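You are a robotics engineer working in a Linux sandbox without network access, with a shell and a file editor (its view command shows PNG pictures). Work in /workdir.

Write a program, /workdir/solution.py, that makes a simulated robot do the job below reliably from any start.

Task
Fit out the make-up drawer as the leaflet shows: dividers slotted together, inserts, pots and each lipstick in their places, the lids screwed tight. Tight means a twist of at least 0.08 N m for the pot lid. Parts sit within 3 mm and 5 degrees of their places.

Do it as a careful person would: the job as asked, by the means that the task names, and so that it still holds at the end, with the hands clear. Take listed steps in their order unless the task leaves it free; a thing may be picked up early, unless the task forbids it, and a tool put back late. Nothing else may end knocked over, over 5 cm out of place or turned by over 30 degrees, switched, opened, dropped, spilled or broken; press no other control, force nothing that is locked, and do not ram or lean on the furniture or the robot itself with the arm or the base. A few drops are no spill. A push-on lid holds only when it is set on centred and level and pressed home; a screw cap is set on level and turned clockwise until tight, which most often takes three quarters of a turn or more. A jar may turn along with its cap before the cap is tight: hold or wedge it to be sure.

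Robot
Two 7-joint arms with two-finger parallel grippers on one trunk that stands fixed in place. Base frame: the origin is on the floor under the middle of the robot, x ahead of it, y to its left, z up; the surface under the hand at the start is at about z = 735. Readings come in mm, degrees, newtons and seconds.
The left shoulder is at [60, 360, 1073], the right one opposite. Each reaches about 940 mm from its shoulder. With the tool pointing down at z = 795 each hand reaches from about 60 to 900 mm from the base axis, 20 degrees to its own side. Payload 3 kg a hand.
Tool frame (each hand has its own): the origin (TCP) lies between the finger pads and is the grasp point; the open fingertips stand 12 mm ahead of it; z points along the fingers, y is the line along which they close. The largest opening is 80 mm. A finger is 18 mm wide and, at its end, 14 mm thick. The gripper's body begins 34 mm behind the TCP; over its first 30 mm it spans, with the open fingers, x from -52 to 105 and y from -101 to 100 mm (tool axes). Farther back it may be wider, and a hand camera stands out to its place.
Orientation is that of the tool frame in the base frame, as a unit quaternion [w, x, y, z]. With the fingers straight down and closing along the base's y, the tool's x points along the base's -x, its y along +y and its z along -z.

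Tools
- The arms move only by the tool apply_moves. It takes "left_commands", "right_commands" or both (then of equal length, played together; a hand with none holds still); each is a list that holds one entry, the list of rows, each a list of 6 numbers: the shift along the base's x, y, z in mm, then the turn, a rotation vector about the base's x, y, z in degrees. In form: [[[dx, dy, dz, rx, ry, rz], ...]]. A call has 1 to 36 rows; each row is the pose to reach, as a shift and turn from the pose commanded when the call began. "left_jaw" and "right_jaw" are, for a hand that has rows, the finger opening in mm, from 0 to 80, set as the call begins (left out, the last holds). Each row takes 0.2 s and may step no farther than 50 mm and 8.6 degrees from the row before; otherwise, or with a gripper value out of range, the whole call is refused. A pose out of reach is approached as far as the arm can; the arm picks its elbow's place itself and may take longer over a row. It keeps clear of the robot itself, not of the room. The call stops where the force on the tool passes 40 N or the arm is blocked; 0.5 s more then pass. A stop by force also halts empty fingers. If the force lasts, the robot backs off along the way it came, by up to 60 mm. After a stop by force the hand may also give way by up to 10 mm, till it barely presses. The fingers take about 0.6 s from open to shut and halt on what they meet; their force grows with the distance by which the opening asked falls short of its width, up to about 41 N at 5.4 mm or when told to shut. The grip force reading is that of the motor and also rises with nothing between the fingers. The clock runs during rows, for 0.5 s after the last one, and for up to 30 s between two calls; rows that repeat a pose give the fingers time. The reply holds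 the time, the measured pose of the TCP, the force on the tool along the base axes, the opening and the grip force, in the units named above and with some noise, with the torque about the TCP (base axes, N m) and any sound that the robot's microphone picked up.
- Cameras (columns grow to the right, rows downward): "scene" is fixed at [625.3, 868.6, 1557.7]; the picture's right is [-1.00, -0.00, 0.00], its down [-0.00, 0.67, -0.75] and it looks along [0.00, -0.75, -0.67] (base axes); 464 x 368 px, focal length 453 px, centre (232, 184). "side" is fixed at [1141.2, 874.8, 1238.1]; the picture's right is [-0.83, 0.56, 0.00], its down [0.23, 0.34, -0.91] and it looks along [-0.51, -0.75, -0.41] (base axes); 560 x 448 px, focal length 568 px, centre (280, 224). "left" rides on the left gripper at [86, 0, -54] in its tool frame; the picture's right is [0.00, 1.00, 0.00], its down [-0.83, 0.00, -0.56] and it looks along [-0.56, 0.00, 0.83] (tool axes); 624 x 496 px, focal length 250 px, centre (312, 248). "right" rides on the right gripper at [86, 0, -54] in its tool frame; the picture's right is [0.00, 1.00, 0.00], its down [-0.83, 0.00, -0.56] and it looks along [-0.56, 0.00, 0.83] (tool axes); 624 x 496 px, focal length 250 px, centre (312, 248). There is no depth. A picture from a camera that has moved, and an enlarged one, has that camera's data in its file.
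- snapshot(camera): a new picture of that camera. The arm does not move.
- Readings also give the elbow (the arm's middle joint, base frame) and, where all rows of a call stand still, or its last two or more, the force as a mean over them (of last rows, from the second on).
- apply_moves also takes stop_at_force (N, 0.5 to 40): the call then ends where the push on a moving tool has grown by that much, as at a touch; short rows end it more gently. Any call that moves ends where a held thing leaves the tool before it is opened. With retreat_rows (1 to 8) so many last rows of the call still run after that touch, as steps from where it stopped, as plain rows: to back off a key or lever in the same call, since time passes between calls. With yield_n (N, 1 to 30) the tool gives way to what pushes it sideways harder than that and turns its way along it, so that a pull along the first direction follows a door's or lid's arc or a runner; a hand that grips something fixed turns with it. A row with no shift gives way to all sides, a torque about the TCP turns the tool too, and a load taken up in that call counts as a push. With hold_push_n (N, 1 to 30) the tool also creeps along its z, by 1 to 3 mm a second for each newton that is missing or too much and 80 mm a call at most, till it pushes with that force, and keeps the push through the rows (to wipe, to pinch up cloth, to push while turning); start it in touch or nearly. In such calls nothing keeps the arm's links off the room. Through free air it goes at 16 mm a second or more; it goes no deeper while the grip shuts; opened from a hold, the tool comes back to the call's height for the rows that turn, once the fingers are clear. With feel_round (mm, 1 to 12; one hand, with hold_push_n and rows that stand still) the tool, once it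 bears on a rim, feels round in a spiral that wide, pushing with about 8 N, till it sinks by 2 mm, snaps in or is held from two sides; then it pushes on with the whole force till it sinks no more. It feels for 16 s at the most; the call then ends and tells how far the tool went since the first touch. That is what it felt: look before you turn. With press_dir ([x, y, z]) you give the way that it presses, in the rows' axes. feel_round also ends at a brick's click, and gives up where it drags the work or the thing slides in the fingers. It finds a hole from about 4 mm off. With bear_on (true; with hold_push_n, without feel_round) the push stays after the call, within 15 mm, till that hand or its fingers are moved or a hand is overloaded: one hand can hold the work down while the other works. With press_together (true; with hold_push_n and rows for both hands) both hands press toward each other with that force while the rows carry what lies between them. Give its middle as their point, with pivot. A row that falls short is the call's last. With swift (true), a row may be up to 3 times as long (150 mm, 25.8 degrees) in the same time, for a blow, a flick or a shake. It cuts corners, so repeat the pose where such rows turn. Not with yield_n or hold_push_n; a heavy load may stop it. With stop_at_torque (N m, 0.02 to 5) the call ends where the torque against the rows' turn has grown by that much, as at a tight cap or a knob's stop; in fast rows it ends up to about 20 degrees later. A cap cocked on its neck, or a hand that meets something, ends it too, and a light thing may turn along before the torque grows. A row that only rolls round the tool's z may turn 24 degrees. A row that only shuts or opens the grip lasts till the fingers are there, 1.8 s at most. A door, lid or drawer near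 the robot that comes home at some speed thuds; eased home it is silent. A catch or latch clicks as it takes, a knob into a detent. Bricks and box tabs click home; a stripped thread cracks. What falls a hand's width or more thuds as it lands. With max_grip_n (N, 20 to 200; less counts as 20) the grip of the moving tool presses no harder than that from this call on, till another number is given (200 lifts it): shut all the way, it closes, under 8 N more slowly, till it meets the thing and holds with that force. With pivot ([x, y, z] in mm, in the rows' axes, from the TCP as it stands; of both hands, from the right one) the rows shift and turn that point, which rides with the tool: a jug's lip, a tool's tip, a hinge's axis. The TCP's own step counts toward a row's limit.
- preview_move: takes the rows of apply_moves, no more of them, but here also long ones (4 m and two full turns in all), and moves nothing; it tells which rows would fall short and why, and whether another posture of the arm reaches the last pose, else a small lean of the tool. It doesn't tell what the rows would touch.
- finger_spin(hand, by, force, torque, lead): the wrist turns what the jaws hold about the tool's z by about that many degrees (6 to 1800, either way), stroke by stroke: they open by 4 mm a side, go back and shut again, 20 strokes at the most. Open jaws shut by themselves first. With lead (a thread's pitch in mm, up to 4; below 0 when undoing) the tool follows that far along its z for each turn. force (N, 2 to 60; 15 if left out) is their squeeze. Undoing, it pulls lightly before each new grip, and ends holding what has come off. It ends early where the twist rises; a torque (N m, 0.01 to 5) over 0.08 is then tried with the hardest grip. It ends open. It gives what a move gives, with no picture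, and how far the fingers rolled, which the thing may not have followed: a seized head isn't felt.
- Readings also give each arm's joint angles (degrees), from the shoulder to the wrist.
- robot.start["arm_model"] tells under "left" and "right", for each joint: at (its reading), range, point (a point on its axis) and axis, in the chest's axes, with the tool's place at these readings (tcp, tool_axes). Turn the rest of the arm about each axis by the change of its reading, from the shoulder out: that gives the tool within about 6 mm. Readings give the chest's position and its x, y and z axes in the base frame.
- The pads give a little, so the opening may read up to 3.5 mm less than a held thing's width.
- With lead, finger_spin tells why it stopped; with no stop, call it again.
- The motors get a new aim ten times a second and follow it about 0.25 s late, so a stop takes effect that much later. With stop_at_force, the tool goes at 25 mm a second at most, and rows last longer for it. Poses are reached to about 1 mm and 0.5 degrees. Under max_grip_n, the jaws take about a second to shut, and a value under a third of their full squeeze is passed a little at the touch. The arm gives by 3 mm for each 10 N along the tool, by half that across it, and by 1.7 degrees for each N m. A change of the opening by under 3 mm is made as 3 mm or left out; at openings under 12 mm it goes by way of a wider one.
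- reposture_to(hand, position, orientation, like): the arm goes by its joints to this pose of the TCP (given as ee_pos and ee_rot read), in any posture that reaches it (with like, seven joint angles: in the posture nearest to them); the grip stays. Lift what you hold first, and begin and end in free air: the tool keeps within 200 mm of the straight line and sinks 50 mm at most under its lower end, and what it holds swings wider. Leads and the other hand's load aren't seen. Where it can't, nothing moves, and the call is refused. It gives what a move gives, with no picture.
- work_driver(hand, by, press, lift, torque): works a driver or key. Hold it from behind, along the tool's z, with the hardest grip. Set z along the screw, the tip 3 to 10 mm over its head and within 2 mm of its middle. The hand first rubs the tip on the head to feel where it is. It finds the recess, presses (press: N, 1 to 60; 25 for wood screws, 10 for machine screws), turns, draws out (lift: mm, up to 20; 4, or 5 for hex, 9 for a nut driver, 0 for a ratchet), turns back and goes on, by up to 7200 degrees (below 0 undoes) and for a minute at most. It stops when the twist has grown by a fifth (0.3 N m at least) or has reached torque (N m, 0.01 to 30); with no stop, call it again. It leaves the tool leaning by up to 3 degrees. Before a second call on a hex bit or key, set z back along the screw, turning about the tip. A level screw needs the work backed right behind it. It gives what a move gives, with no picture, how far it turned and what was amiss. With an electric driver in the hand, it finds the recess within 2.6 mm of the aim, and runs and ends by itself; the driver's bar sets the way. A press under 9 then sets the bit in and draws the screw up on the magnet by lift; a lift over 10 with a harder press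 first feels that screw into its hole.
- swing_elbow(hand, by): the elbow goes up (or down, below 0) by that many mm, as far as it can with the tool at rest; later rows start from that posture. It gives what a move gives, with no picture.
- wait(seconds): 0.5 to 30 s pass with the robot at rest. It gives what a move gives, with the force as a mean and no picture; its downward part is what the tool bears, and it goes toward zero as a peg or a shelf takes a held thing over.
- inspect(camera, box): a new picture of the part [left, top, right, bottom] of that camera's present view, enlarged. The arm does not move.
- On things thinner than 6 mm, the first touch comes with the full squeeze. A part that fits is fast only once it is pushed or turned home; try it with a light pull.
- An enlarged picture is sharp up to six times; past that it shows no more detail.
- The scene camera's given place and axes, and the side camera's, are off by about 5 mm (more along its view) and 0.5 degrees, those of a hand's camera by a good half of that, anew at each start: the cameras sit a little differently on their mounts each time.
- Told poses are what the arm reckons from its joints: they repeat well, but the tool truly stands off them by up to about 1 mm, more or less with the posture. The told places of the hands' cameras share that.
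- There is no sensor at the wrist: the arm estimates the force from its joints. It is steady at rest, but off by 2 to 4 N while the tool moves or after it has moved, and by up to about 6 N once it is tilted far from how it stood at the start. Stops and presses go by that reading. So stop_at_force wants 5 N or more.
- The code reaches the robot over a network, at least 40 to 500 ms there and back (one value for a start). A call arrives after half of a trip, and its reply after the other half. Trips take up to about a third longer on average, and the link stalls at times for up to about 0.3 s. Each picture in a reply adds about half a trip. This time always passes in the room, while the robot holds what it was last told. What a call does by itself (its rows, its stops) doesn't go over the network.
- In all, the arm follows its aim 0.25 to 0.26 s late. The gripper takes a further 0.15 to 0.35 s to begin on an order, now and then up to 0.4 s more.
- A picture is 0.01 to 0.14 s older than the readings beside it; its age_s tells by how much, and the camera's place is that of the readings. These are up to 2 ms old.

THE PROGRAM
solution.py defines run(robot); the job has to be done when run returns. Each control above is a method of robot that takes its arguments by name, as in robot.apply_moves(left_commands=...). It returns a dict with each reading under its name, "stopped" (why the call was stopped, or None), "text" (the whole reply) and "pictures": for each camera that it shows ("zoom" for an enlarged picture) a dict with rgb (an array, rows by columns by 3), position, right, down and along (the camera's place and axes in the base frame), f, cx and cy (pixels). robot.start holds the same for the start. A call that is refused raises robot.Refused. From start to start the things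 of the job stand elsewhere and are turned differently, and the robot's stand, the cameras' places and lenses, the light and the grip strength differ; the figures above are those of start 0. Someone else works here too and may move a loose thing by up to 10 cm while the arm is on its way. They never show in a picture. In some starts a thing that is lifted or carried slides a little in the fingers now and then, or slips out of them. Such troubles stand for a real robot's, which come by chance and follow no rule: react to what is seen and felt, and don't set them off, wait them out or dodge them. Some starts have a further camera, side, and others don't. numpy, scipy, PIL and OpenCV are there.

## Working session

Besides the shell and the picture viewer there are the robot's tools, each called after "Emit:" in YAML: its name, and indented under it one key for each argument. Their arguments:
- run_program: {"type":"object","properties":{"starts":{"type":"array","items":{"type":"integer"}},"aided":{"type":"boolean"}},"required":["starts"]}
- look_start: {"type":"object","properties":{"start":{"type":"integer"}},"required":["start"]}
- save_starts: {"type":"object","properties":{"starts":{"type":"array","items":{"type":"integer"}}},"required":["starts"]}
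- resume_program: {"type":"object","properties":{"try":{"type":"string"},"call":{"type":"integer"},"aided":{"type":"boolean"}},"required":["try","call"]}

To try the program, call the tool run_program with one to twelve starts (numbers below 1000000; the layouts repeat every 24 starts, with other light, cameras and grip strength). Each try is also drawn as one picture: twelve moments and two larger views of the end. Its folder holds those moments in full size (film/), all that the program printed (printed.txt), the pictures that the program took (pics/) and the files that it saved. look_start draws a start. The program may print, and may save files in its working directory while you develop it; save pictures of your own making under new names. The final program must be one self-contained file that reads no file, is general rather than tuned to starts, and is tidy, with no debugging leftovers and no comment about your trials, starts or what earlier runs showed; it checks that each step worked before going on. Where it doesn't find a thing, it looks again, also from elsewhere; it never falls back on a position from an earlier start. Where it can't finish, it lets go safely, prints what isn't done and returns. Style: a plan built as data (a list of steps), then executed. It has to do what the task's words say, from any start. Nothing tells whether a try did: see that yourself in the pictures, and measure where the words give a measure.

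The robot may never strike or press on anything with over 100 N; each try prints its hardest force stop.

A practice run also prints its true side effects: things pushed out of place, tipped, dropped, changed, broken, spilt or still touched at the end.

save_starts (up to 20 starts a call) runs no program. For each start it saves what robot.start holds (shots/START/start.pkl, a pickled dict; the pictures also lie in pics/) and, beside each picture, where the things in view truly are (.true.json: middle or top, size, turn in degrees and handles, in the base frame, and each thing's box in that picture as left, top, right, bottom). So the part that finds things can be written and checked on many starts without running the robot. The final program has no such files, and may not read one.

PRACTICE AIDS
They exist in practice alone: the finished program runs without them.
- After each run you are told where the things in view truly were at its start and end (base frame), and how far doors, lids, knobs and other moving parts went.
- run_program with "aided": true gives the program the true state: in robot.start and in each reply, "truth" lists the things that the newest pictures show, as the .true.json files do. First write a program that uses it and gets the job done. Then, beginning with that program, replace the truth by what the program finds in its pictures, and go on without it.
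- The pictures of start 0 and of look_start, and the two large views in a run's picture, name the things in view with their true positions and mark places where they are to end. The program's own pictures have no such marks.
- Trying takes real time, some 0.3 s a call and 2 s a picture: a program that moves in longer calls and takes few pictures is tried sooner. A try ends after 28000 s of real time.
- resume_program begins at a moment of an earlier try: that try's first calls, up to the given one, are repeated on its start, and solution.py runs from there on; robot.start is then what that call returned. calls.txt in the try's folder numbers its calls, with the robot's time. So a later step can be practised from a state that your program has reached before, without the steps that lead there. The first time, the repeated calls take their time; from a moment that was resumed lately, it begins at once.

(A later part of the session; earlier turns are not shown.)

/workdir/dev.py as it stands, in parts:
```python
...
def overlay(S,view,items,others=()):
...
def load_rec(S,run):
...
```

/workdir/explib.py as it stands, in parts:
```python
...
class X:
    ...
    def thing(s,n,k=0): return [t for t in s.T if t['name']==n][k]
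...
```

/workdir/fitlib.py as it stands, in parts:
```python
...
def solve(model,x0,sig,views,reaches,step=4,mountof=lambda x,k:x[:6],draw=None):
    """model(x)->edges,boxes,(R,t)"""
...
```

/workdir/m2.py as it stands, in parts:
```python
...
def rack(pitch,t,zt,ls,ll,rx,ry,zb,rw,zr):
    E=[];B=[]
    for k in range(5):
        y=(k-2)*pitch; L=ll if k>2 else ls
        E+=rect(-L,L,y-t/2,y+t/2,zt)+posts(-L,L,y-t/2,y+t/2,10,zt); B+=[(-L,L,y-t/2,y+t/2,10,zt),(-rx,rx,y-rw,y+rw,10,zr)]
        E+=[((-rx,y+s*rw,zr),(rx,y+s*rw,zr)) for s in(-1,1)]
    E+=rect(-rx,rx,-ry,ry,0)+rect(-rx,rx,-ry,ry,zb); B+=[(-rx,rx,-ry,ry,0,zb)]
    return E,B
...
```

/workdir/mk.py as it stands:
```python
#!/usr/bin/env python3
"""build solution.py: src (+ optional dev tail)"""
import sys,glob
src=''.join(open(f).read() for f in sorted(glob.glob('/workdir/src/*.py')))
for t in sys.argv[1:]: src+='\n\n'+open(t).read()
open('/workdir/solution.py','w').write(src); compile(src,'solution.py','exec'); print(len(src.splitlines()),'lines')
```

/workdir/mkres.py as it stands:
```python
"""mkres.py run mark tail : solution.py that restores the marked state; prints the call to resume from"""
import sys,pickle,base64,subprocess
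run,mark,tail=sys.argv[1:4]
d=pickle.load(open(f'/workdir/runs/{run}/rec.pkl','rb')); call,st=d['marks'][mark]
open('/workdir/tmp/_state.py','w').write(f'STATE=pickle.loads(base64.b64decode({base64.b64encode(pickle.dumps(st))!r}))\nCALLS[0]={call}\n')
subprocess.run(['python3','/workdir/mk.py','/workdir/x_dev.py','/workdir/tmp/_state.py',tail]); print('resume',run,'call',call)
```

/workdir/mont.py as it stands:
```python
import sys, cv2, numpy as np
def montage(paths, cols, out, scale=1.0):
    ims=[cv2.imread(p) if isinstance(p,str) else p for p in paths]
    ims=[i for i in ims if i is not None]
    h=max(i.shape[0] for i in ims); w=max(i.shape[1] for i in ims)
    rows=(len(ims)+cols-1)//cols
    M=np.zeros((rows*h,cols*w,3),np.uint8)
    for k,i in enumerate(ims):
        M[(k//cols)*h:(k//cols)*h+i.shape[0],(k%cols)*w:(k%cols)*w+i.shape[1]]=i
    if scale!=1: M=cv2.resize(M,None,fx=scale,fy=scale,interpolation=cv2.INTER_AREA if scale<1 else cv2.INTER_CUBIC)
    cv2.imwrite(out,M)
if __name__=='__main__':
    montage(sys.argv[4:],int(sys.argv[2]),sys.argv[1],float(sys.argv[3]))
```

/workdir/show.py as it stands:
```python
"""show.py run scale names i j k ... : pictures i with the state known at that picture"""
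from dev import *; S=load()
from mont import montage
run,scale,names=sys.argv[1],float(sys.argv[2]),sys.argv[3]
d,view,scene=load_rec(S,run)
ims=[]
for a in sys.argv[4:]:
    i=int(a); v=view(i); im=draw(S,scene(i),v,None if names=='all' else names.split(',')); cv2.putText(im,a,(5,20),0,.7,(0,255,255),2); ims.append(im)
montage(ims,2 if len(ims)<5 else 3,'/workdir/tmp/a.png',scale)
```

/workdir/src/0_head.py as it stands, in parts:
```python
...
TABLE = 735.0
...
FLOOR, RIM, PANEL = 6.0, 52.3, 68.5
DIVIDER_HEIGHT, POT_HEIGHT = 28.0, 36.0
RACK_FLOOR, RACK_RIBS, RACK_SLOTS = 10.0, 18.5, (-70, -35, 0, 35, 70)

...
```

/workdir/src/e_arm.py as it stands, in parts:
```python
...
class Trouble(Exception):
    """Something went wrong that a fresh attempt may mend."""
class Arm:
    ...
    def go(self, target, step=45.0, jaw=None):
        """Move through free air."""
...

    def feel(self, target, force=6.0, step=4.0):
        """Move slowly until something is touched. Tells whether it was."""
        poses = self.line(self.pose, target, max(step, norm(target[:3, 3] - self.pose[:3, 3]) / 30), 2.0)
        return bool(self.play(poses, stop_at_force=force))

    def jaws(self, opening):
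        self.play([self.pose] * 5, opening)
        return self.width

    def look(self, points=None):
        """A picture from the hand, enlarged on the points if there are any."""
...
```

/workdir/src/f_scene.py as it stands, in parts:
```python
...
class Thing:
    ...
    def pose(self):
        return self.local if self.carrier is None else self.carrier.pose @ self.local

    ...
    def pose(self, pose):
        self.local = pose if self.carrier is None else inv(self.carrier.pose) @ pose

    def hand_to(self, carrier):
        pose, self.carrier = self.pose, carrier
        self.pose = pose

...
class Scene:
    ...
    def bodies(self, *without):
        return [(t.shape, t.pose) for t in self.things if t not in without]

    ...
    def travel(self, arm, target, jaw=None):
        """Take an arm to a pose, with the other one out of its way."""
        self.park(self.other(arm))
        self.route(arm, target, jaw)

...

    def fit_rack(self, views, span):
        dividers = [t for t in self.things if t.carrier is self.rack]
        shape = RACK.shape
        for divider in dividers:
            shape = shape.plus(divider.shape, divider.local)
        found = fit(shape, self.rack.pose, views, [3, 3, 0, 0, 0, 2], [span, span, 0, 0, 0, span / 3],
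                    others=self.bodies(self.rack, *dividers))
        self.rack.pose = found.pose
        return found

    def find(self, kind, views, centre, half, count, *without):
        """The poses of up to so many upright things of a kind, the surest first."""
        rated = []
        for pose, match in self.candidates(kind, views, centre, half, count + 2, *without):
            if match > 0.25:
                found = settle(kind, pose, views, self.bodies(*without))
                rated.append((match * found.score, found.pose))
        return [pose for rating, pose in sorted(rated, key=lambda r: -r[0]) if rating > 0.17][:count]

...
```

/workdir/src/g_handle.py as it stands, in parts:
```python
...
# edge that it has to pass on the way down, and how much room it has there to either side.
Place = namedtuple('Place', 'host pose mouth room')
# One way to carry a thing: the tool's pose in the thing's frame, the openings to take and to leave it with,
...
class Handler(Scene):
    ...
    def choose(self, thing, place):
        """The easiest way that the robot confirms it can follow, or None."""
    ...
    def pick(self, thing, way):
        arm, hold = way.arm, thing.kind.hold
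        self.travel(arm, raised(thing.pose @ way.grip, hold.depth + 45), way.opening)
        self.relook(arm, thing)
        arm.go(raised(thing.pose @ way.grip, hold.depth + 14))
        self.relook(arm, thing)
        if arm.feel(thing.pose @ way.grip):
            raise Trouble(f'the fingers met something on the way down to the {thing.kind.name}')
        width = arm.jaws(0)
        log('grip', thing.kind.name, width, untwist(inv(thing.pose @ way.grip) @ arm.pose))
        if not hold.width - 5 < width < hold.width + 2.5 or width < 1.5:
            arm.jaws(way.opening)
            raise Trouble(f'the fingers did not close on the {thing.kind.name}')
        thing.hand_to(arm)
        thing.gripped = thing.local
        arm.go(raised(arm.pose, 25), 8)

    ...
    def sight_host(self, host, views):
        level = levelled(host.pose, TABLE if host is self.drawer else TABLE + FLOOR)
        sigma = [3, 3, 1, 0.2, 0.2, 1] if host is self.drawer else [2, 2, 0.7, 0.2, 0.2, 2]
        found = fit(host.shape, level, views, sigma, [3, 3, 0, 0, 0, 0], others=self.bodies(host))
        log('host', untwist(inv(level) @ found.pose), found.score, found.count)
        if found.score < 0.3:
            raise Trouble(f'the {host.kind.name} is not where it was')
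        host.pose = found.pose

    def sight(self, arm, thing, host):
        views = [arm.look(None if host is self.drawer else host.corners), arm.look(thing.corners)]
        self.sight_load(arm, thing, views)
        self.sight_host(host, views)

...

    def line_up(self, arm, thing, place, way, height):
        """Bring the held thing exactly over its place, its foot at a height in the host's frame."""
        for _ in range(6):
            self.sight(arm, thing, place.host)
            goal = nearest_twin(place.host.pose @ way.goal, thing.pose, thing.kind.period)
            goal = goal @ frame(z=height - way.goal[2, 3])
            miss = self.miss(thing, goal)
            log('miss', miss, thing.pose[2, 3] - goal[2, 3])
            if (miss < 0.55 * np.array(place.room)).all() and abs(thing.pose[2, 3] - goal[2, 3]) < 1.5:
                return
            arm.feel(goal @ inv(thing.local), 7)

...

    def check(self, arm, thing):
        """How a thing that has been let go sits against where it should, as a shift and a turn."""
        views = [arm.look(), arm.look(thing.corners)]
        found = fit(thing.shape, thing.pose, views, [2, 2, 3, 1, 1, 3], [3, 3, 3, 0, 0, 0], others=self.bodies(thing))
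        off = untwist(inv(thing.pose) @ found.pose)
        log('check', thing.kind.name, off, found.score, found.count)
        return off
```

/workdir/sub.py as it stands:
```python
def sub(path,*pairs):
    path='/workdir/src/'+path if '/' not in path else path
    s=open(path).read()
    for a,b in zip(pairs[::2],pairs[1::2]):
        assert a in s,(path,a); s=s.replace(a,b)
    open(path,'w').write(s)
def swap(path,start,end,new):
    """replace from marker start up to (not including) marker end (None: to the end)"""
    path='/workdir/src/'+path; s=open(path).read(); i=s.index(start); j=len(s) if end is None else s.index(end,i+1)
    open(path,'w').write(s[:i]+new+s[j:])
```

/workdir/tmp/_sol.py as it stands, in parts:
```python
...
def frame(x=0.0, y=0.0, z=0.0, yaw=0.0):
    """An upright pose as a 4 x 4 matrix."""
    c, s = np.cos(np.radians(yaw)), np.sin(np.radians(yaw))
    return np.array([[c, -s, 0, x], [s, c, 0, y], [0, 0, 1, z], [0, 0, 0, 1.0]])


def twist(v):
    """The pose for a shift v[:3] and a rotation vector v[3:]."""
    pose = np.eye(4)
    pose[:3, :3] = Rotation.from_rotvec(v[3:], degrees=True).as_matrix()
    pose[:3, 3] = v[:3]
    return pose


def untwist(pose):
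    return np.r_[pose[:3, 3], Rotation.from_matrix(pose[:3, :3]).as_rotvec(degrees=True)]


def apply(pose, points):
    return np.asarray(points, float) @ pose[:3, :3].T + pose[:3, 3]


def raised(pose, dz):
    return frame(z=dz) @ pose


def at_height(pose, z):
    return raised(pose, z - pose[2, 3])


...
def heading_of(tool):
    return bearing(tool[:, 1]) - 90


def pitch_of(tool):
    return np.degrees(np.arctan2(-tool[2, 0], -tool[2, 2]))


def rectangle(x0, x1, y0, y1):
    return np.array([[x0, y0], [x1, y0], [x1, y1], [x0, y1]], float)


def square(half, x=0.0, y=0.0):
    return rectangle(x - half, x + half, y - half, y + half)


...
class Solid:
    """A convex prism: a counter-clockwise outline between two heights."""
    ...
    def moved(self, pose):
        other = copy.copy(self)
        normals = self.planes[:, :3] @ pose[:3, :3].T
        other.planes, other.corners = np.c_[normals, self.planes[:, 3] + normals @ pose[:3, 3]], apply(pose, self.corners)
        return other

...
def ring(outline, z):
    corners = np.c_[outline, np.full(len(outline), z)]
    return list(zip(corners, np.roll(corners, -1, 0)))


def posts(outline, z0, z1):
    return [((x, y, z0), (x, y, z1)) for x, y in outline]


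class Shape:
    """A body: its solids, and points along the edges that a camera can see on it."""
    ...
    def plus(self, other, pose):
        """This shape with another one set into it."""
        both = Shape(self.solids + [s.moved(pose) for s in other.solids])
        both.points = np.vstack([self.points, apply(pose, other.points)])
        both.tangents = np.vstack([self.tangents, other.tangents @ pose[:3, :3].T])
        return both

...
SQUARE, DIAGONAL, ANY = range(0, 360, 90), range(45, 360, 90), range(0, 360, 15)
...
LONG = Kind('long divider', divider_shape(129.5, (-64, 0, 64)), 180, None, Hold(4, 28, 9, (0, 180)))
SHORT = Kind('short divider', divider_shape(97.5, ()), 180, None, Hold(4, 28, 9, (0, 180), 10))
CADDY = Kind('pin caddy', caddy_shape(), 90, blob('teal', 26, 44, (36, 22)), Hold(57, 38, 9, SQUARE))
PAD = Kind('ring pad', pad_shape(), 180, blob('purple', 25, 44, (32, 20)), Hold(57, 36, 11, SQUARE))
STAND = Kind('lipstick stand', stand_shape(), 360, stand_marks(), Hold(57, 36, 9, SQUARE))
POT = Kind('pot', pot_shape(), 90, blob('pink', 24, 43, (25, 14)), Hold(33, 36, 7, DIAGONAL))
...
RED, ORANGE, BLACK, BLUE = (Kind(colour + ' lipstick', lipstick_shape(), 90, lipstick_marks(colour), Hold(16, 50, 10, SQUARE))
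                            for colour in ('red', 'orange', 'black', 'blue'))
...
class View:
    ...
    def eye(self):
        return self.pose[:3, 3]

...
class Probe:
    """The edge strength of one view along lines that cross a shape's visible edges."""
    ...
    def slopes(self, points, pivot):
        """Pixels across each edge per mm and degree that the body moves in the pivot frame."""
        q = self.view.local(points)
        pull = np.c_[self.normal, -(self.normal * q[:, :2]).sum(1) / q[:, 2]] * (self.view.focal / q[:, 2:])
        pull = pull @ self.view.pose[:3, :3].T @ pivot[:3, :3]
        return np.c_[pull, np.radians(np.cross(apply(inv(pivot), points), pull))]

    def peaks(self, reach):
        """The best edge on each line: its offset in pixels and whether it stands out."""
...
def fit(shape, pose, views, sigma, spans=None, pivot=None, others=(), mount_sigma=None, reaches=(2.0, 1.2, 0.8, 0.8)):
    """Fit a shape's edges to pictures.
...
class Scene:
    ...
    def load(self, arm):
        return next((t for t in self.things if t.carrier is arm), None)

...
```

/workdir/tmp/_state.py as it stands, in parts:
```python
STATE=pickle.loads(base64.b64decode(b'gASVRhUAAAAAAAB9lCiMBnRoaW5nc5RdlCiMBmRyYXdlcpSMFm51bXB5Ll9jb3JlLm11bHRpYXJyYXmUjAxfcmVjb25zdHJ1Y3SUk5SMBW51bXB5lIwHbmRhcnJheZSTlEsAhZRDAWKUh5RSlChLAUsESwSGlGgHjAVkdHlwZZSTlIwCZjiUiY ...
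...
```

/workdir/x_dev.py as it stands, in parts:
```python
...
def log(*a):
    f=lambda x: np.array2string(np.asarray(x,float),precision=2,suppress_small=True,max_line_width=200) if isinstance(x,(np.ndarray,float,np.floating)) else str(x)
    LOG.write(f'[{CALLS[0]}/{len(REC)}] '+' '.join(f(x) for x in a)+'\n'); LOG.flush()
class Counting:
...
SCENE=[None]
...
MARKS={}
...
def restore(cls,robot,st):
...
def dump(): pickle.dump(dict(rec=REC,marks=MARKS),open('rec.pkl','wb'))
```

```bash
cd /workdir
python3 - <<'E'
from sub import *
sub('0_head.py','DIVIDER_HEIGHT, POT_HEIGHT = 28.0, 36.0','DIVIDER_HEIGHT, POT_HEIGHT = 28.0, 36.0\nGRID = FLOOR + DIVIDER_HEIGHT')
swap('f_scene.py','    def fit_rack(','    def find(','''    def fit_holder(self, holder, pose, views, sigma, spans):
        """Fit the rack or the drawer together with the dividers that stand in it."""
        dividers = [t for t in self.things if t.carrier is holder and t.kind in (LONG, SHORT)]
        shape = holder.shape
        for divider in dividers:
            shape = shape.plus(divider.shape, divider.local)
        return fit(shape, pose, views, sigma, spans, others=self.bodies(holder, *dividers))

    def fit_rack(self, views, span):
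        found = self.fit_holder(self.rack, self.rack.pose, views, [3, 3, 0, 0, 0, 2], [span, span, 0, 0, 0, span / 3])
        self.rack.pose = found.pose
        return found

''')
sub('g_handle.py','found = fit(host.shape, level, views, sigma, [3, 3, 0, 0, 0, 0], others=self.bodies(host))','found = self.fit_holder(host, level, views, sigma, [3, 3, 0, 0, 0, 0])',
"Place = namedtuple('Place', 'host pose mouth room')","Place = namedtuple('Place', 'host pose mouth room aside', defaults=((0, 0),))")
sub('e_arm.py','force=6.0, step=4.0','force=7.0, step=4.0')
swap('g_handle.py','    def line_up(','    def check(','''    def line_up(self, arm, thing, place, way):
        """Bring the held thing exactly over the mouth of its place."""
        for _ in range(6):
            self.sight(arm, thing, place.host)
            goal = place.host.pose @ at_height(way.goal, place.mouth + 2.5)
            miss = self.miss(thing, goal)
            log('miss', miss, thing.pose[2, 3] - goal[2, 3])
            if (miss < place.room).all() and abs(thing.pose[2, 3] - goal[2, 3]) < 1.5:
                return
            arm.feel(goal @ inv(thing.local), step=2)

    def put(self, thing, place, way):
        arm, host = way.arm, place.host
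        gate = frame(*place.aside) @ at_height(way.goal, place.mouth + 2.5)
        self.travel(arm, at_height(host.pose @ gate, max(TABLE + 80, (host.pose @ gate)[2, 3] + 12)) @ inv(thing.local))
        self.sight(arm, thing, host)
        if arm.feel(host.pose @ gate @ inv(thing.local)):
            raise Trouble(f'the {thing.kind.name} met something on its way down')
        self.line_up(arm, thing, place, way)
        depth = thing.pose[2, 3] - (host.pose @ way.goal)[2, 3] - way.drop
        touched = arm.feel(raised(arm.pose, -depth - 3 * (way.drop == 0)), step=1.5)
        left = thing.pose[2, 3] - (host.pose @ way.goal)[2, 3] - way.drop
        log('down', touched, left, untwist(inv(host.pose @ way.goal) @ thing.pose), arm.force, arm.moment)
        if left > 2.5:
            raise Trouble(f'the {thing.kind.name} did not go in')
        arm.jaws(way.release)
        thing.hand_to(host)
        thing.local = way.goal
        arm.go(raised(arm.pose, thing.kind.hold.depth + 40), 8)

''')
sub('g_handle.py','''        views = [arm.look(), arm.look(thing.corners)]
''','''        views = [arm.look(), arm.look(thing.corners)]
        self.sight_host(self.drawer, views)
''')
E
cat > x_c.py <<'E'
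def cell(x,y,room): return Place(SCENE[0].drawer,frame(x,y,FLOOR),GRID,room,(-2.5*np.sign(x)*(abs(x)>90),-2.5*np.sign(y)))
def run(robot):
    try:
        sc=restore(Handler,Counting(robot),STATE); SCENE[0]=sc
        one=lambda k: [t for t in sc.things if t.kind is k and t.carrier is None][0]
        D=sc.drawer; stand=one(STAND)
        steps=[(CADDY,cell(-32,-64,.6)),(PAD,cell(32,0,.6)),(STAND,cell(-32,64,.6))]
        steps+=[(POT,cell(x,y,1.2)) for x in (-96,96) for y in (-64,64)]
        for kind,place in steps:
            t=one(kind)
            way=sc.choose(t,place)
            if way is None: log('NO WAY',kind.name); t.hand_to(sc.leaflet); continue
            log('way',kind.name,way.arm.side,heading_of(way.grip),pitch_of(way.grip),way.opening,way.release,way.drop)
            sc.pick(t,way); mark(sc,f'picked{len(MARKS)}'); sc.put(t,place,way); sc.check(way.arm,t); mark(sc,f'put{len(MARKS)}')
    except Exception: log(traceback.format_exc())
    dump()
E
python3 mkres.py 015_start12 put10 x_c.py
```

```text
1249 lines
resume 015_start12 call 288
```

Emit:
resume_program:
  try: "015_start12"
  call: 288

```text
start 12: the program ran to its end; ended at 541 s after 193 calls; force stops 0; side effects: none; picture: runs/019_start12/film.png
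truly, at the start (base frame, mm): make-up drawer middle [543.0, 454.0, 769.0], turned 80.0 degrees; long divider middle [567.0, 836.0, 759.0], turned 11.0 degrees; long divider middle [574.0, 801.0, 759.0], turned 11.0 degrees; short divider middle [580.0, 767.0, 759.0], turned 11.0 degrees; short divider middle [587.0, 733.0, 759.0], turned 11.0 degrees; short divider middle [594.0, 698.0, 759.0], turned 11.0 degrees; lipstick stand middle [665.0, 230.0, 755.0], turned 143.0 degrees; ring pad middle [552.0, 246.0, 755.0], turned -90.0 degrees; pin caddy middle [463.0, 238.0, 754.0], turned -85.0 degrees; red lipstick middle [337.0, 285.0, 760.0], turned -148.0 degrees; orange lipstick middle [371.0, 103.0, 760.0], turned -83.0 degrees; black lipstick middle [412.0, 120.0, 760.0], turned -177.0 degrees; blue lipstick middle [308.0, 396.0, 760.0], turned -113.0 degrees; square pot middle [373.0, 184.0, 753.0], turned -80.0 degrees; square pot middle [468.0, 154.0, 753.0], turned -99.0 degrees; square pot middle [544.0, 172.0, 753.0], turned -92.0 degrees
truly, at the end (base frame, mm): make-up drawer middle [543.0, 454.0, 769.0], turned 80.0 degrees; long divider middle [554.0, 452.0, 755.0], turned -100.0 degrees; long divider middle [492.0, 462.0, 755.0], turned -100.0 degrees; short divider middle [534.0, 520.0, 755.0], turned -10.0 degrees; short divider middle [523.0, 457.0, 755.0], turned -10.0 degrees; short divider middle [512.0, 394.0, 755.0], turned -10.0 degrees; lipstick stand middle [454.0, 437.0, 761.0], turned 80.0 degrees; ring pad middle [529.0, 488.0, 761.0], turned -100.0 degrees; pin caddy middle [581.0, 415.0, 760.0], turned -99.0 degrees; red lipstick middle [337.0, 285.0, 760.0], turned -148.0 degrees; orange lipstick middle [371.0, 103.0, 760.0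], turned -83.0 degrees; black lipstick middle [412.0, 120.0, 760.0], turned -177.0 degrees; blue lipstick middle [308.0, 396.0, 760.0], turned -113.0 degrees; square pot middle [602.0, 541.0, 759.0], turned -10.0 degrees; square pot middle [476.0, 563.0, 759.0], turned -9.0 degrees; square pot middle [444.0, 373.0, 759.0], turned -100.0 degrees
```

```bash
cd /workdir && cut -c1-170 runs/019_start12/log.txt | grep -v "stopped\|host"
```

```text
[293/0] way pin caddy left 0. 0. 71 65 0
[297/1] relook pin caddy [ 0.35  0.6  -0.   -0.   -0.   -1.2 ] 0.9 279
[299/2] relook pin caddy [-0.18 -0.05 -0.   -0.   -0.    0.16] 0.85 280
[301/2] grip pin caddy 56. [-0.28 -0.24  0.5  -0.34 -0.02  0.18]
[302/2] == mark picked0
[307/4] load [-0.68  0.57  0.72  0.11 -0.18 -0.09] 0.75 [-0.73  0.58  0.76  0.12 -0.17 -0.1 ] 0.75 504
[310/6] load [-0.52  0.39  0.45  0.36 -0.27  0.36] 0.77 [ 0.23  0.35 -0.61  0.44 -1.47  0.58] 0.74 504
[310/6] miss [2.62 0.25] 0.06
[313/8] load [-0.43  0.38  0.46  0.23 -0.16  0.3 ] 0.74 [-0.54  0.41  0.59  0.21 -0.16  0.31] 0.77 502
[313/8] miss [0.82 0.23] 0.04
[316/10] load [-0.47  0.43  0.51  0.26 -0.14  0.31] 0.74 [-0.51  0.44  0.55  0.26 -0.15  0.32] 0.74 503
[316/10] miss [0.76 0.3 ] -0.23
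[319/12] load [-0.44  0.4   0.52  0.24 -0.19  0.42] 0.7 [-0.5   0.43  0.59  0.26 -0.19  0.41] 0.72 504
[319/12] miss [0.34 0.53] -0.15
[320/12] down True -0.19 [ 0.92 -0.41 -0.19 -0.23 -0.35  0.03] [-0.3  0.8  2.9] [-0.15  0.    0.06]
[324/14] check pin caddy [ 1.37  0.21  1.7  -0.1  -1.22  0.31] 0.65 452
[324/14] == mark put1
[325/14] way ring pad left -180. 0. 71 65 4
[329/15] relook ring pad [   0.05    0.89    0.     -0.     -0.   -179.69] 0.86 188
[331/16] relook ring pad [-0.11  0.1   0.    0.    0.   -0.12] 0.75 186
[333/16] grip ring pad 56.2 [-1.34  0.45 -0.1  -0.08 -0.41 -0.21]
[334/16] == mark picked2
[339/18] load [-0.37  0.61 -1.4   0.1   1.51 -0.18] 0.72 [ 0.51  1.12 -2.45 -0.04  1.6  -0.03] 0.73 302
[342/20] load [-0.13  0.8  -1.71  0.37  1.58  0.29] 0.73 [ 0.06  0.93 -2.3   0.25  2.53  0.25] 0.65 307
[342/20] miss [0.58 0.57] 0.51
[343/20] down False 1.25 [-1.27 -0.39  5.25  0.14  0.17 -0.19] [-0.1  0.2  5.6] [0.07 0.24 0.07]
[347/22] check ring pad [ 1.83 -0.48  3.38  0.17 -0.55  0.25] 0.82 262
[347/22] == mark put3
[348/22] way lipstick stand left -90. 0. 71 65 2
[353/23] relook lipstick stand [ 1.39 -0.37 -0.   -0.    0.   -0.14] 0.99 330
[355/24] relook lipstick stand [-0.01 -0.52 -0.   -0.    0.    0.06] 0.91 324
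[357/24] grip lipstick stand 56.4 [ 1.11  0.19  0.2   0.15 -0.31 -0.17]
[358/24] == mark picked4
[363/26] load [ 0.72  0.78  0.09  0.07 -0.13 -0.08] 0.95 [ 0.72  0.78  0.09  0.07 -0.13 -0.08] 0.95 596
[366/28] load [ 0.58  0.76  0.07  0.12 -0.38 -0.02] 0.92 [ 0.56  0.76  0.08  0.12 -0.39 -0.02] 0.92 520
[366/28] miss [0.22 2.69] 0.57
[369/30] load [ 0.5   0.82  0.09  0.12 -0.42  0.03] 0.89 [ 0.48  0.83  0.11  0.12 -0.43  0.03] 0.89 513
[369/30] miss [0.93 0.87] 0.51
[372/32] load [ 0.49  0.79 -0.01  0.13 -0.71 -0.03] 0.89 [ 0.48  0.79 -0.    0.12 -0.73 -0.03] 0.89 507
[372/32] miss [0.15 0.12] -0.73
[373/32] down False 0.1 [-0.95 -0.26  2.1  -0.37 -0.12  0.29] [0.4 0.4 1.6] [0.01 0.23 0.18]
[377/34] check lipstick stand [-0.38 -0.51  0.52 -1.28 -0.12  0.21] 0.84 464
[377/34] == mark put5
[378/34] way pot left -135. 0. 47 36. 0
[382/35] relook pot [-0.35 -0.18 -0.    0.   -0.   -0.03] 0.98 249
[384/36] relook pot [ 0.02 -0.02 -0.   -0.   -0.    0.03] 0.98 249
[386/36] grip pot 30.8 [-1.52 -0.17  0.8   0.02 -0.26 -0.22]
[387/36] == mark picked6
[392/38] load [-1.48  0.5   0.64 -0.08 -0.33 -0.07] 0.93 [-1.52  0.5   0.69 -0.08 -0.32 -0.07] 0.94 391
[395/40] load [-1.47  0.44  0.65 -0.1  -0.14 -0.11] 0.97 [-1.52  0.44  0.71 -0.1  -0.12 -0.11] 0.97 394
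[395/40] miss [2.46 2.07] -0.01
[398/42] load [-1.51  0.45  0.65 -0.11 -0.13 -0.09] 0.97 [-1.56  0.45  0.7  -0.12 -0.09 -0.09] 0.97 393
[398/42] miss [0.94 0.38] 0.53
[399/42] down True -0.19 [-0.57 -1.05 -0.19 -0.08 -0.16 -0.09] [-0.3 -0.1  2.1] [0.16 0.02 0.14]
[403/44] check pot [ 0.14  0.67 -0.25  0.3  -0.25 -0.1 ] 0.95 320
[403/44] == mark put7
[404/44] way pot left -225. 0. 47 36. 0
[408/45] relook pot [-0.19  0.47 -0.   -0.   -0.   -0.01] 0.98 249
[410/46] relook pot [-0.27  0.19 -0.   -0.    0.    0.04] 0.98 249
[412/46] grip pot 30.6 [-1.13  0.73 -0.1  -0.09 -0.4  -0.32]
[413/46] == mark picked8
[418/48] load [-1.44  1.36  0.43 -0.01 -0.26  0.07] 0.97 [-1.47  1.36  0.47  0.   -0.25  0.07] 0.97 392
[421/50] load [-1.34  1.37  0.36 -0.12 -0.08 -0.01] 0.94 [-1.36  1.38  0.4  -0.1  -0.07 -0.02] 0.94 392
[421/50] miss [2.92 3.07] 0.26
[424/52] load [-1.4   1.34  0.39 -0.14 -0.01 -0.  ] 0.94 [-1.44  1.35  0.43 -0.14  0.03 -0.  ] 0.94 392
[424/52] miss [0.21 0.12] -0.34
[425/52] down True -0.01 [-1.63 -0.4  -0.   -0.01  0.1  -0.04] [0.5 1.1 2.2] [-0.06  0.12  0.03]
[429/54] check pot [-0.23 -0.43 -0.   -0.37 -0.14 -0.24] 0.93 324
[429/54] == mark put9
[430/54] way pot left -135. 0. 47 36. 0
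[434/55] relook pot [-0.08 -0.4  -0.    0.   -0.    0.63] 0.98 249
[436/56] relook pot [ 0.08 -0.01 -0.   -0.    0.    0.04] 0.9 249
[438/56] grip pot 30.4 [-1.04  0.98 -0.4  -0.15 -0.21  0.09]
[439/56] == mark picked10
[444/58] load [-1.76  1.58  0.37 -0.05 -0.22  0.  ] 0.93 [-1.8   1.58  0.42 -0.05 -0.2   0.  ] 0.94 394
[447/60] load [-0.46  1.31 -0.64  0.6   1.76  0.94] 0.77 [-1.8   1.63  0.47 -0.16 -0.    0.07] 0.93 335
[447/60] miss [2.45 2.04] 0.5
[450/62] load [-1.7   1.63  0.37 -0.12 -0.04  0.03] 0.93 [-1.77  1.63  0.44 -0.1  -0.01  0.03] 0.94 317
[450/62] miss [0.02 0.33] 0.09
[451/62] down True 0.03 [-0.47 -0.49  0.03 -0.05 -0.01  0.11] [-0.1  1.   2.7] [-0.08  0.02  0.11]
[455/64] check pot [ 0.25  0.42 -0.22  0.32  0.06 -0.01] 0.97 260
[455/64] == mark put11
[456/64] way pot left -225. 0. 47 36. 0
[460/65] relook pot [-0.2   0.45 -0.   -0.    0.    0.05] 0.96 249
[462/66] relook pot [ 0.05 -0.02 -0.   -0.    0.    0.06] 0.96 249
[464/66] grip pot 30.6 [-0.85  0.68 -0.1   0.04 -0.11 -0.35]
[465/66] == mark picked12
[470/68] load [-1.51  1.22  0.21 -0.31 -0.02 -0.12] 0.95 [-1.53  1.22  0.23 -0.31 -0.   -0.12] 0.95 390
[473/70] load [-1.42  1.27  0.19 -0.22  0.17 -0.18] 0.93 [-0.43  1.25 -1.11 -0.23 -1.72 -0.19] 0.84 265
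[473/70] miss [2.17 2.17] 0.06
[476/72] load [-1.45  1.26  0.2  -0.21  0.22 -0.15] 0.96 [-0.3   1.24 -1.31 -0.15 -2.4  -0.32] 0.83 246
[476/72] miss [0.57 0.22] -0.24
[477/72] down True 0.37 [-0.67 -0.28  0.37 -0.19 -0.3   0.03] [0.  1.7 2.2] [-0.14  0.05  0.15]
[481/74] check pot [ 0.38  0.07  0.03 -0.01 -0.16  0.44] 0.95 206
[481/74] == mark put13
```

```bash
cd /workdir && python3 - <<'E'
from sub import *
sub('g_handle.py','''        thing.gripped = thing.local
''','''        off = untwist(thing.local @ way.grip)
        thing.gripped = twist(off * [hold.headings is SQUARE or hold.width < 5, 0, 1, 0, 1, 0]) @ inv(way.grip)
''')
E
cat > x_d.py <<'E'
def run(robot):
    try:
        sc=restore(Handler,Counting(robot),STATE); SCENE[0]=sc
        one=lambda k: [t for t in sc.things if t.kind is k and t.carrier is None][0]
        D=sc.drawer; stand=[t for t in sc.things if t.kind is STAND][0]; pots=[t for t in sc.things if t.kind is POT]
        for kind,x,y in [(RED,-13.5,-13.5),(ORANGE,13.5,-13.5),(BLACK,-13.5,13.5),(BLUE,13.5,13.5)]:
            t=one(kind); place=Place(stand,frame(x,y,3 if y<0 else 10),33 if y<0 else 40,.4)
            way=sc.choose(t,place)
            if way is None: log('NO WAY',kind.name); continue
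            log('way',kind.name,way.arm.side,heading_of(way.grip),pitch_of(way.grip),heading_of(way.goal@way.grip),way.opening,way.release,way.drop)
            sc.pick(t,way); mark(sc,f'picked{len(MARKS)}')
            try: sc.put(t,place,way)
            except Trouble as e:
                log('TROUBLE',e); arm=way.arm; arm.look(t.corners); arm.jaws(way.release); t.hand_to(stand); arm.go(raised(arm.pose,40),8)
            sc.check(way.arm,t); mark(sc,f'put{len(MARKS)}')
    except Exception: log(traceback.format_exc())
    dump()
E
python3 mkres.py 019_start12 put13 x_d.py
```

```text
1251 lines
resume 019_start12 call 481
```

Emit:
resume_program:
  try: "019_start12"
  call: 481

```text
start 12: the program ran to its end; ended at 648 s after 102 calls; force stops 0; side effects: none; picture: runs/020_start12/film.png
truly, at the start (base frame, mm): make-up drawer middle [543.0, 454.0, 769.0], turned 80.0 degrees; long divider middle [567.0, 836.0, 759.0], turned 11.0 degrees; long divider middle [574.0, 801.0, 759.0], turned 11.0 degrees; short divider middle [580.0, 767.0, 759.0], turned 11.0 degrees; short divider middle [587.0, 733.0, 759.0], turned 11.0 degrees; short divider middle [594.0, 698.0, 759.0], turned 11.0 degrees; lipstick stand middle [665.0, 230.0, 755.0], turned 143.0 degrees; ring pad middle [552.0, 246.0, 755.0], turned -90.0 degrees; pin caddy middle [463.0, 238.0, 754.0], turned -85.0 degrees; red lipstick middle [337.0, 285.0, 760.0], turned -148.0 degrees; orange lipstick middle [371.0, 103.0, 760.0], turned -83.0 degrees; black lipstick middle [412.0, 120.0, 760.0], turned -177.0 degrees; blue lipstick middle [308.0, 396.0, 760.0], turned -113.0 degrees; square pot middle [373.0, 184.0, 753.0], turned -80.0 degrees; square pot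 middle [468.0, 154.0, 753.0], turned -99.0 degrees; square pot middle [544.0, 172.0, 753.0], turned -92.0 degrees
truly, at the end (base frame, mm): make-up drawer middle [543.0, 454.0, 769.0], turned 80.0 degrees; long divider middle [554.0, 452.0, 755.0], turned -100.0 degrees; long divider middle [492.0, 462.0, 755.0], turned -100.0 degrees; short divider middle [534.0, 520.0, 755.0], turned -10.0 degrees; short divider middle [523.0, 457.0, 755.0], turned -10.0 degrees; short divider middle [512.0, 394.0, 755.0], turned -10.0 degrees; lipstick stand middle [455.0, 436.0, 761.0], turned 81.0 degrees; ring pad middle [529.0, 488.0, 761.0], turned -100.0 degrees; pin caddy middle [581.0, 415.0, 760.0], turned -99.0 degrees; red lipstick middle [466.0, 421.0, 772.0], turned -98.0 degrees; orange lipstick middle [470.0, 447.0, 772.0], turned -9.0 degrees; black lipstick middle [439.0, 425.0, 778.0], turned -99.0 degrees; blue lipstick middle [308.0, 396.0, 760.0], turned -113.0 degrees; square pot middle [602.0, 541.0, 759.0], turned -10.0 degrees; square pot middle [476.0, 563.0, 759.0], turned -9.0 degrees; square pot middle [444.0, 373.0, 759.0], turned -100.0 degrees
```

```bash
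cd /workdir && cut -c1-170 runs/020_start12/log.txt | grep -v "stopped"
```

```text
[486/0] way red lipstick left -90. -14. -90. 30 24 0
[489/1] relook red lipstick [-0.77  0.73  0.    0.    0.   84.31] 0.76 178
[491/2] relook red lipstick [ 0.36  0.17  0.   -0.    0.    4.07] 0.86 141
[493/2] grip red lipstick 16. [-0.67 -0.04 -0.6   0.02 -0.37 -0.03]
[494/2] == mark picked0
[499/4] load [-1.5  -0.16 -0.02  0.    0.07 -0.5 ] 0.88 [-2.21 -0.06  0.48  0.15  0.36 -0.51] 0.84 115
[499/4] host [ 0.27  1.    0.43 -0.03 -0.03  0.12] 0.99 286
[502/6] load [-1.28  0.13 -0.19  0.1   0.11  0.2 ] 0.81 [-2.03  0.07  0.36  0.02  0.42 -0.09] 0.8 168
[502/6] host [ 0.02  0.12  0.44 -0.06  0.06 -0.05] 0.98 300
[502/6] miss [0.87 0.32] -0.07
[505/8] load [-1.08  0.12 -0.33  0.09  0.15  0.14] 0.83 [-1.12  0.11 -0.33  0.06  0.21 -0.  ] 0.83 168
[505/8] host [-0.12 -0.12  0.62 -0.08  0.07 -0.01] 0.98 318
[505/8] miss [0.55 0.37] 0.04
[508/10] load [-1.23  0.09 -0.22  0.14  0.09  0.29] 0.83 [-1.68  0.07  0.1   0.11  0.29  0.14] 0.79 168
[508/10] host [-0.03 -0.05  0.58 -0.07  0.03  0.07] 0.99 298
[508/10] miss [0.77 0.39] -0.02
[511/12] load [-0.81  0.12 -0.53  0.08  0.02 -0.09] 0.83 [-0.27  0.16 -0.99  0.12 -0.15  0.  ] 0.84 168
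[511/12] host [ 0.15  0.06  0.52 -0.06  0.07 -0.07] 0.99 320
[511/12] miss [0.69 0.51] 0.19
[514/14] load [-1.27  0.18 -0.18  0.09  0.16  0.14] 0.81 [-1.91  0.13  0.28  0.05  0.44 -0.06] 0.75 167
[514/14] host [-0.07 -0.19  0.7  -0.08  0.06 -0.06] 0.99 291
[514/14] miss [0.18 0.65] -0.18
[517/16] load [-1.04  0.17 -0.35  0.15  0.13  0.22] 0.82 [-1.3   0.16 -0.17  0.16  0.25  0.28] 0.78 170
[517/16] host [-0.06 -0.03  0.76 -0.07  0.05  0.08] 1. 315
[517/16] miss [0.27 0.38] -0.
[518/16] down True 2.51 [-0.26  0.35  2.51  0.31 -0.08 -0.02] [-0.6  1.1  3.2] [-0.14 -0.09  0.13]
[518/16] TROUBLE the red lipstick did not go in
[523/19] host [ 0.44  0.02 -0.46  0.05 -0.01  0.05] 0.8 745
[523/19] check red lipstick [ 0.21  1.88  2.43  0.45 -0.32  0.52] 0.79 154
[523/19] == mark put1
[524/19] way orange lipstick left 0. 0. 0. 30 24 0
[526/20] relook orange lipstick [ 0.45  2.24  0.   -0.    0.    7.05] 0.81 178
[528/21] relook orange lipstick [ 0.38 -1.58  0.    0.   -0.   -6.04] 0.78 177
[530/21] grip orange lipstick 16. [-0.05  0.52 -0.2   0.11  0.01 -0.17]
[531/21] == mark picked2
[536/23] load [ 1.41  0.54 -0.84  0.   -0.15 -0.02] 0.76 [ 5.71  0.37 -3.02 -0.17 -3.26 -0.23] 0.9 132
[536/23] host [-0.32  0.44  0.15 -0.08  0.09  0.03] 0.99 236
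[539/25] load [ 1.33 -0.16 -0.19 -0.05  0.83  4.19] 0.91 [ 5.34  0.45 -2.03 -0.03 -3.77  0.03] 0.99 150
[539/25] host [-0.15  0.1   0.45 -0.15  0.16 -0.11] 0.97 262
[539/25] miss [1.5  0.71] -0.08
[542/27] load [ 1.3   0.5  -0.19 -0.04  1.03  0.11] 0.78 [ 5.47  0.46 -2.07 -0.03 -3.94  0.03] 1. 150
[542/27] host [-1.1   0.55  0.44 -0.15  0.17  0.33] 0.98 262
[542/27] miss [1.17 0.45] 0.17
[545/29] load [ 1.37  0.48 -0.19 -0.13  0.99  0.01] 0.77 [ 5.04  0.43 -1.76 -0.09 -3.55  0.03] 1. 150
[545/29] host [-0.65 -0.11  0.41 -0.14  0.16 -0.17] 0.98 263
[545/29] miss [1.19 0.32] -0.22
[548/31] load [ 1.39  0.5  -0.32 -0.14  1.17 -0.26] 0.81 [ 6.44  0.4  -4.61 -0.15 -5.08  0.09] 0.99 135
[548/31] host [-0.22  0.09  0.37 -0.16  0.17  0.03] 0.98 268
[548/31] miss [0.51 0.79] 1.26
[551/33] load [ 1.57  0.42 -0.11 -0.03  0.19  0.19] 0.88 [ 4.97  0.42 -1.76 -0.06 -3.64 -0.04] 1. 144
[551/33] host [ 0.28  0.17  0.59 -0.14  0.14 -0.09] 0.99 252
[551/33] miss [0.12 0.59] -2.84
[554/35] load [ 1.37  0.45 -0.22 -0.16  0.98 -0.05] 0.85 [ 5.47  0.4  -2.1  -0.15 -3.88  0.03] 1. 152
[554/35] host [ 0.35 -0.3   0.42 -0.14  0.16 -0.02] 0.97 254
[554/35] miss [0.27 0.31] 0.63
[555/35] down True 5.36 [-0.4   1.25  5.36  0.03 -0.08  0.2 ] [-0.2  0.9  2.6] [0.05 0.04 0.06]
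[555/35] TROUBLE the orange lipstick did not go in
[560/38] host [ 0.    0.68 -0.21 -0.08  0.01 -0.01] 0.8 896
[560/38] check orange lipstick [-2.92 -1.86  2.57 -0.34 -0.43 -1.94] 0.86 137
[560/38] == mark put3
[561/38] way black lipstick left -90. 0. -90. 30 24 0
[564/39] relook black lipstick [-0.4   0.47  0.    0.    0.   85.59] 0.91 178
[566/40] relook black lipstick [ 1.   -0.26  0.   -0.   -0.    6.97] 0.93 177
[568/40] grip black lipstick 16. [-1.15 -0.02  0.2  -0.07 -0.25  0.23]
[569/40] == mark picked4
[574/42] load [-0.87  0.23 -0.35  0.04 -0.26  0.52] 0.8 [ 2.65  0.5  -3.02  0.36 -2.26  0.67] 0.99 142
[574/42] host [ 1.47 -1.11  0.81 -0.08  0.02  0.1 ] 0.98 210
[577/44] load [-0.59  0.38 -0.53 -0.01 -0.26  0.02] 0.85 [ 2.07  0.38 -2.52  0.1  -1.81  0.59] 0.92 191
[577/44] host [-0.2   0.7   1.06 -0.03 -0.   -0.04] 1. 227
[577/44] miss [0.14 0.21] -0.9
[578/44] down True 3.34 [-0.11 -1.3   3.33  0.12 -0.34  0.24] [-0.3  1.4  2.7] [-0.21  0.04  0.05]
[578/44] TROUBLE the black lipstick did not go in
[583/47] host [ 0.37 -0.69 -0.23 -0.03  0.02 -0.04] 0.75 866
[583/47] check black lipstick [-0.18  1.45  0.21  0.16  0.13  0.8 ] 0.88 148
[583/47] == mark put5
[583/47] NO WAY blue lipstick
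```

```bash
cd /workdir && python3 show.py 020_start12 0.62 lipstick 0 1 3 20 21 23 26 27 44
```

```text
(no output)
```

View /workdir/tmp/a.png

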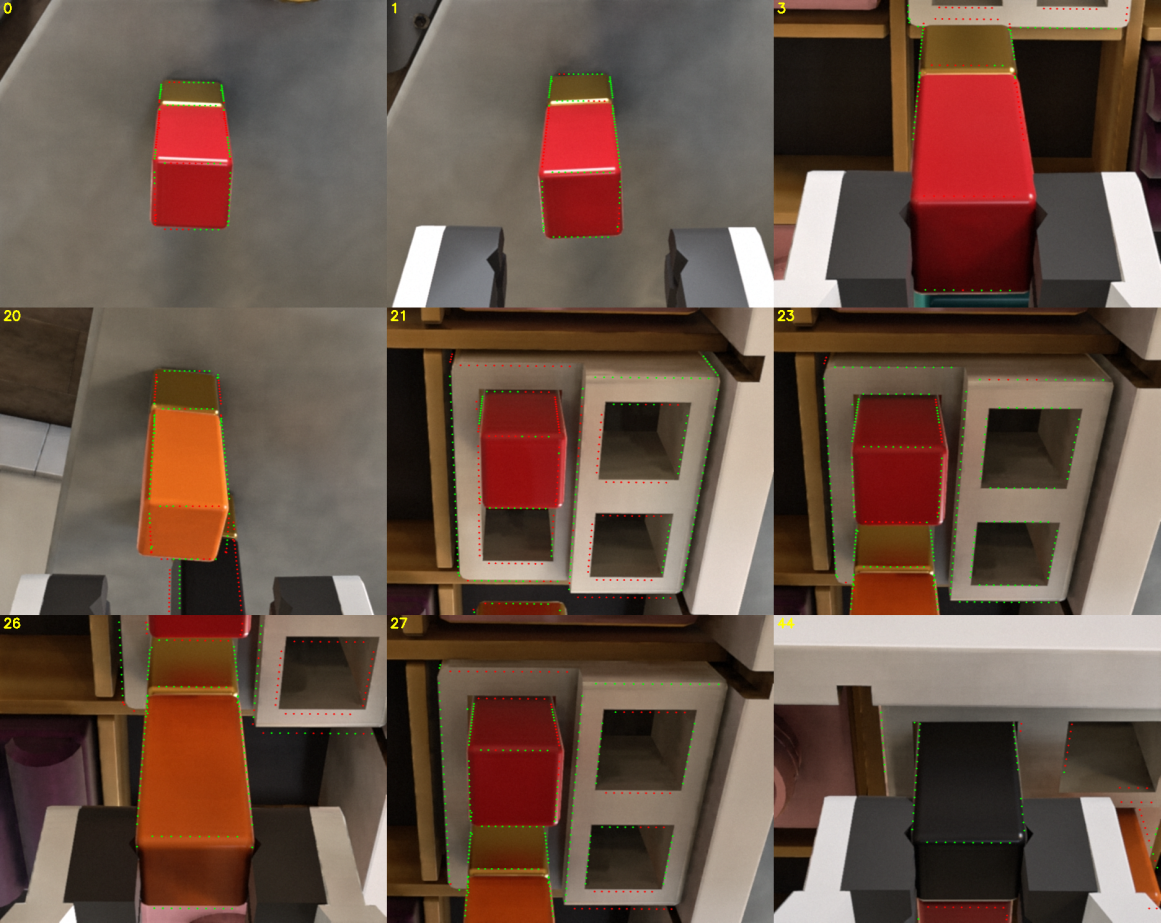

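```bash
cd /workdir && cat > dims.py <<'E'
from dev import *; S=load()
from numpy.linalg import inv
def tune(make,p0,cases,names,iters=6,psig=0.6):
    """cases: dict(views,pose,sigma,others)"""
    p=np.array(p0,float); n=len(p); moved=[np.zeros(6) for c in cases]
    for it in range(iters):
        sh=make(p); dP=[]
        for k in range(n):
            for e in (1e-4,-1e-4):
                s2=make(p+e*np.eye(n)[k])
                if len(s2.points)==len(sh.points): dP.append((s2.points-sh.points)/e); break
        N=n+6*len(cases); H=np.zeros((N,N)); g=np.zeros(N); H[:n,:n]=np.eye(n)/psig**2; g[:n]=-(p-p0)/psig**2; sc=[]
        reach=[2,1.5,1.2,1,.8,.8,.8,.8][it]
        for ci,c in enumerate(cases):
            sl=slice(n+6*ci,n+6*ci+6); pr=1/np.maximum(c['sigma'],1e-4)**2; H[sl,sl]+=np.diag(pr); g[sl]-=pr*moved[ci]; ok=tot=0
            for v in c['views']:
                P=S.Probe(v,sh,c['pose'],reach,c['others'])
                if not P.count: continue
                m,f=P.peaks(reach); J=P.slopes(S.apply(c['pose'],sh.points[P.used]),c['pose'])/P.scale[:,None]; m=m/P.scale
                A=np.zeros((P.count,N)); A[:,sl]=J
                for k in range(n): A[:,k]=(J[:,:3]*dP[k][P.used]).sum(1)
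                w=f/(1+(m/(.3*reach))**2)/.3**2/4
                H+=(A.T*w)@A; g+=A.T@(w*m); ok+=(f&(abs(m)<.25)).sum(); tot+=P.count
            sc.append(ok/max(tot,1))
        d=np.linalg.solve(H,g); p+=d[:n]
        for ci,c in enumerate(cases): s=d[n+6*ci:n+6*ci+6]; moved[ci]+=s; c['pose']=c['pose']@S.twist(s)
    print(dict(zip(names,p.round(2).tolist()))); print('sd',np.sqrt(np.diag(inv(H)))[:n]); print('tight share',np.round(sc,2)); print(np.array(moved))
    return p
def standing(run,kind,idx):
    d,view,scene=load_rec(S,run); sc=scene(idx[-1]); V=[view(i) for i in idx]
    c=V[-1].tool[:3,3]; t=min((t for t in sc.things if t.kind is kind),key=lambda t:np.linalg.norm(t.pose[:3,3]-c))
    return dict(views=V,pose=t.pose,sigma=np.array([3,3,0.2,0,0,5]),others=sc.bodies(t))
def held(run,idx,case,markname):
    """in-hand views, the pose anchored to where the standing case put it"""
    d,view,scene=load_rec(S,run); st=d['marks'][markname][1]; sc=scene(idx[0]); V=[view(i) for i in idx]; arm=sc.arms[V[0].side=='right']; arm.pose=V[0].tool; t=sc.load(arm)
    local=[x for x in st['things'] if x[2]==arm.side][0][1]
    return dict(views=V,pose=arm.pose@local,sigma=np.array([1,1,.4,.3,.3,4]),others=sc.bodies(t))
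E
cat > t10.py <<'E'
from dims import *
from _sol import ring,square,posts,Shape,Solid
def make(p):
    b,c,zj,top,ti,bi,bd,cd=p
    R=lambda w,d: S.rectangle(-d,d,-w,w)
    edges = ring(square(b-bi), 0.2) + ring(square(b-bi), zj) + ring(square(c-ti), top)
    edges += posts(square(b), 0, 17.6) + posts(square(c), 17.6, 50)
    return Shape([Solid(square(b-bi), 0, zj), Solid(square(c-ti), 0, top)], edges, 1.5)
r='020_start12'
C=[standing(r,S.RED,[0,1]),standing(r,S.ORANGE,[19,20]),standing(r,S.BLACK,[38,39])]
tune(make,[8.3,8.2,17.6,49.8,.1,0,0,0],C,'b c zj top ti bi - -'.split(),8)
im=[overlay(S,v,[(S.RED.shape,c['pose'])]) for c in C for v in c['views'][1:]]
from mont import montage
d,view,scene=load_rec(S,r)
montage([view(i).rgb[...,::-1][:,160:470] for i in (1,20,39,3,24,43)],3,'tmp/a.png',1.3)
E
python3 t10.py
```

```text
{'b': 8.39, 'c': 8.33, 'zj': 18.08, 'top': 49.35, 'ti': 0.17, 'bi': -0.35, '-': 0.0}
sd [0.07 0.04 0.23 0.18 0.07 0.09 0.6  0.6 ]
tight share [0.69 0.56 0.74]
[[ 0.33 -0.11  0.01 -0.    0.    3.32]
 [ 0.44 -0.65  0.02  0.    0.   -0.81]
 [ 0.45 -0.97 -0.04  0.   -0.    2.48]]
```

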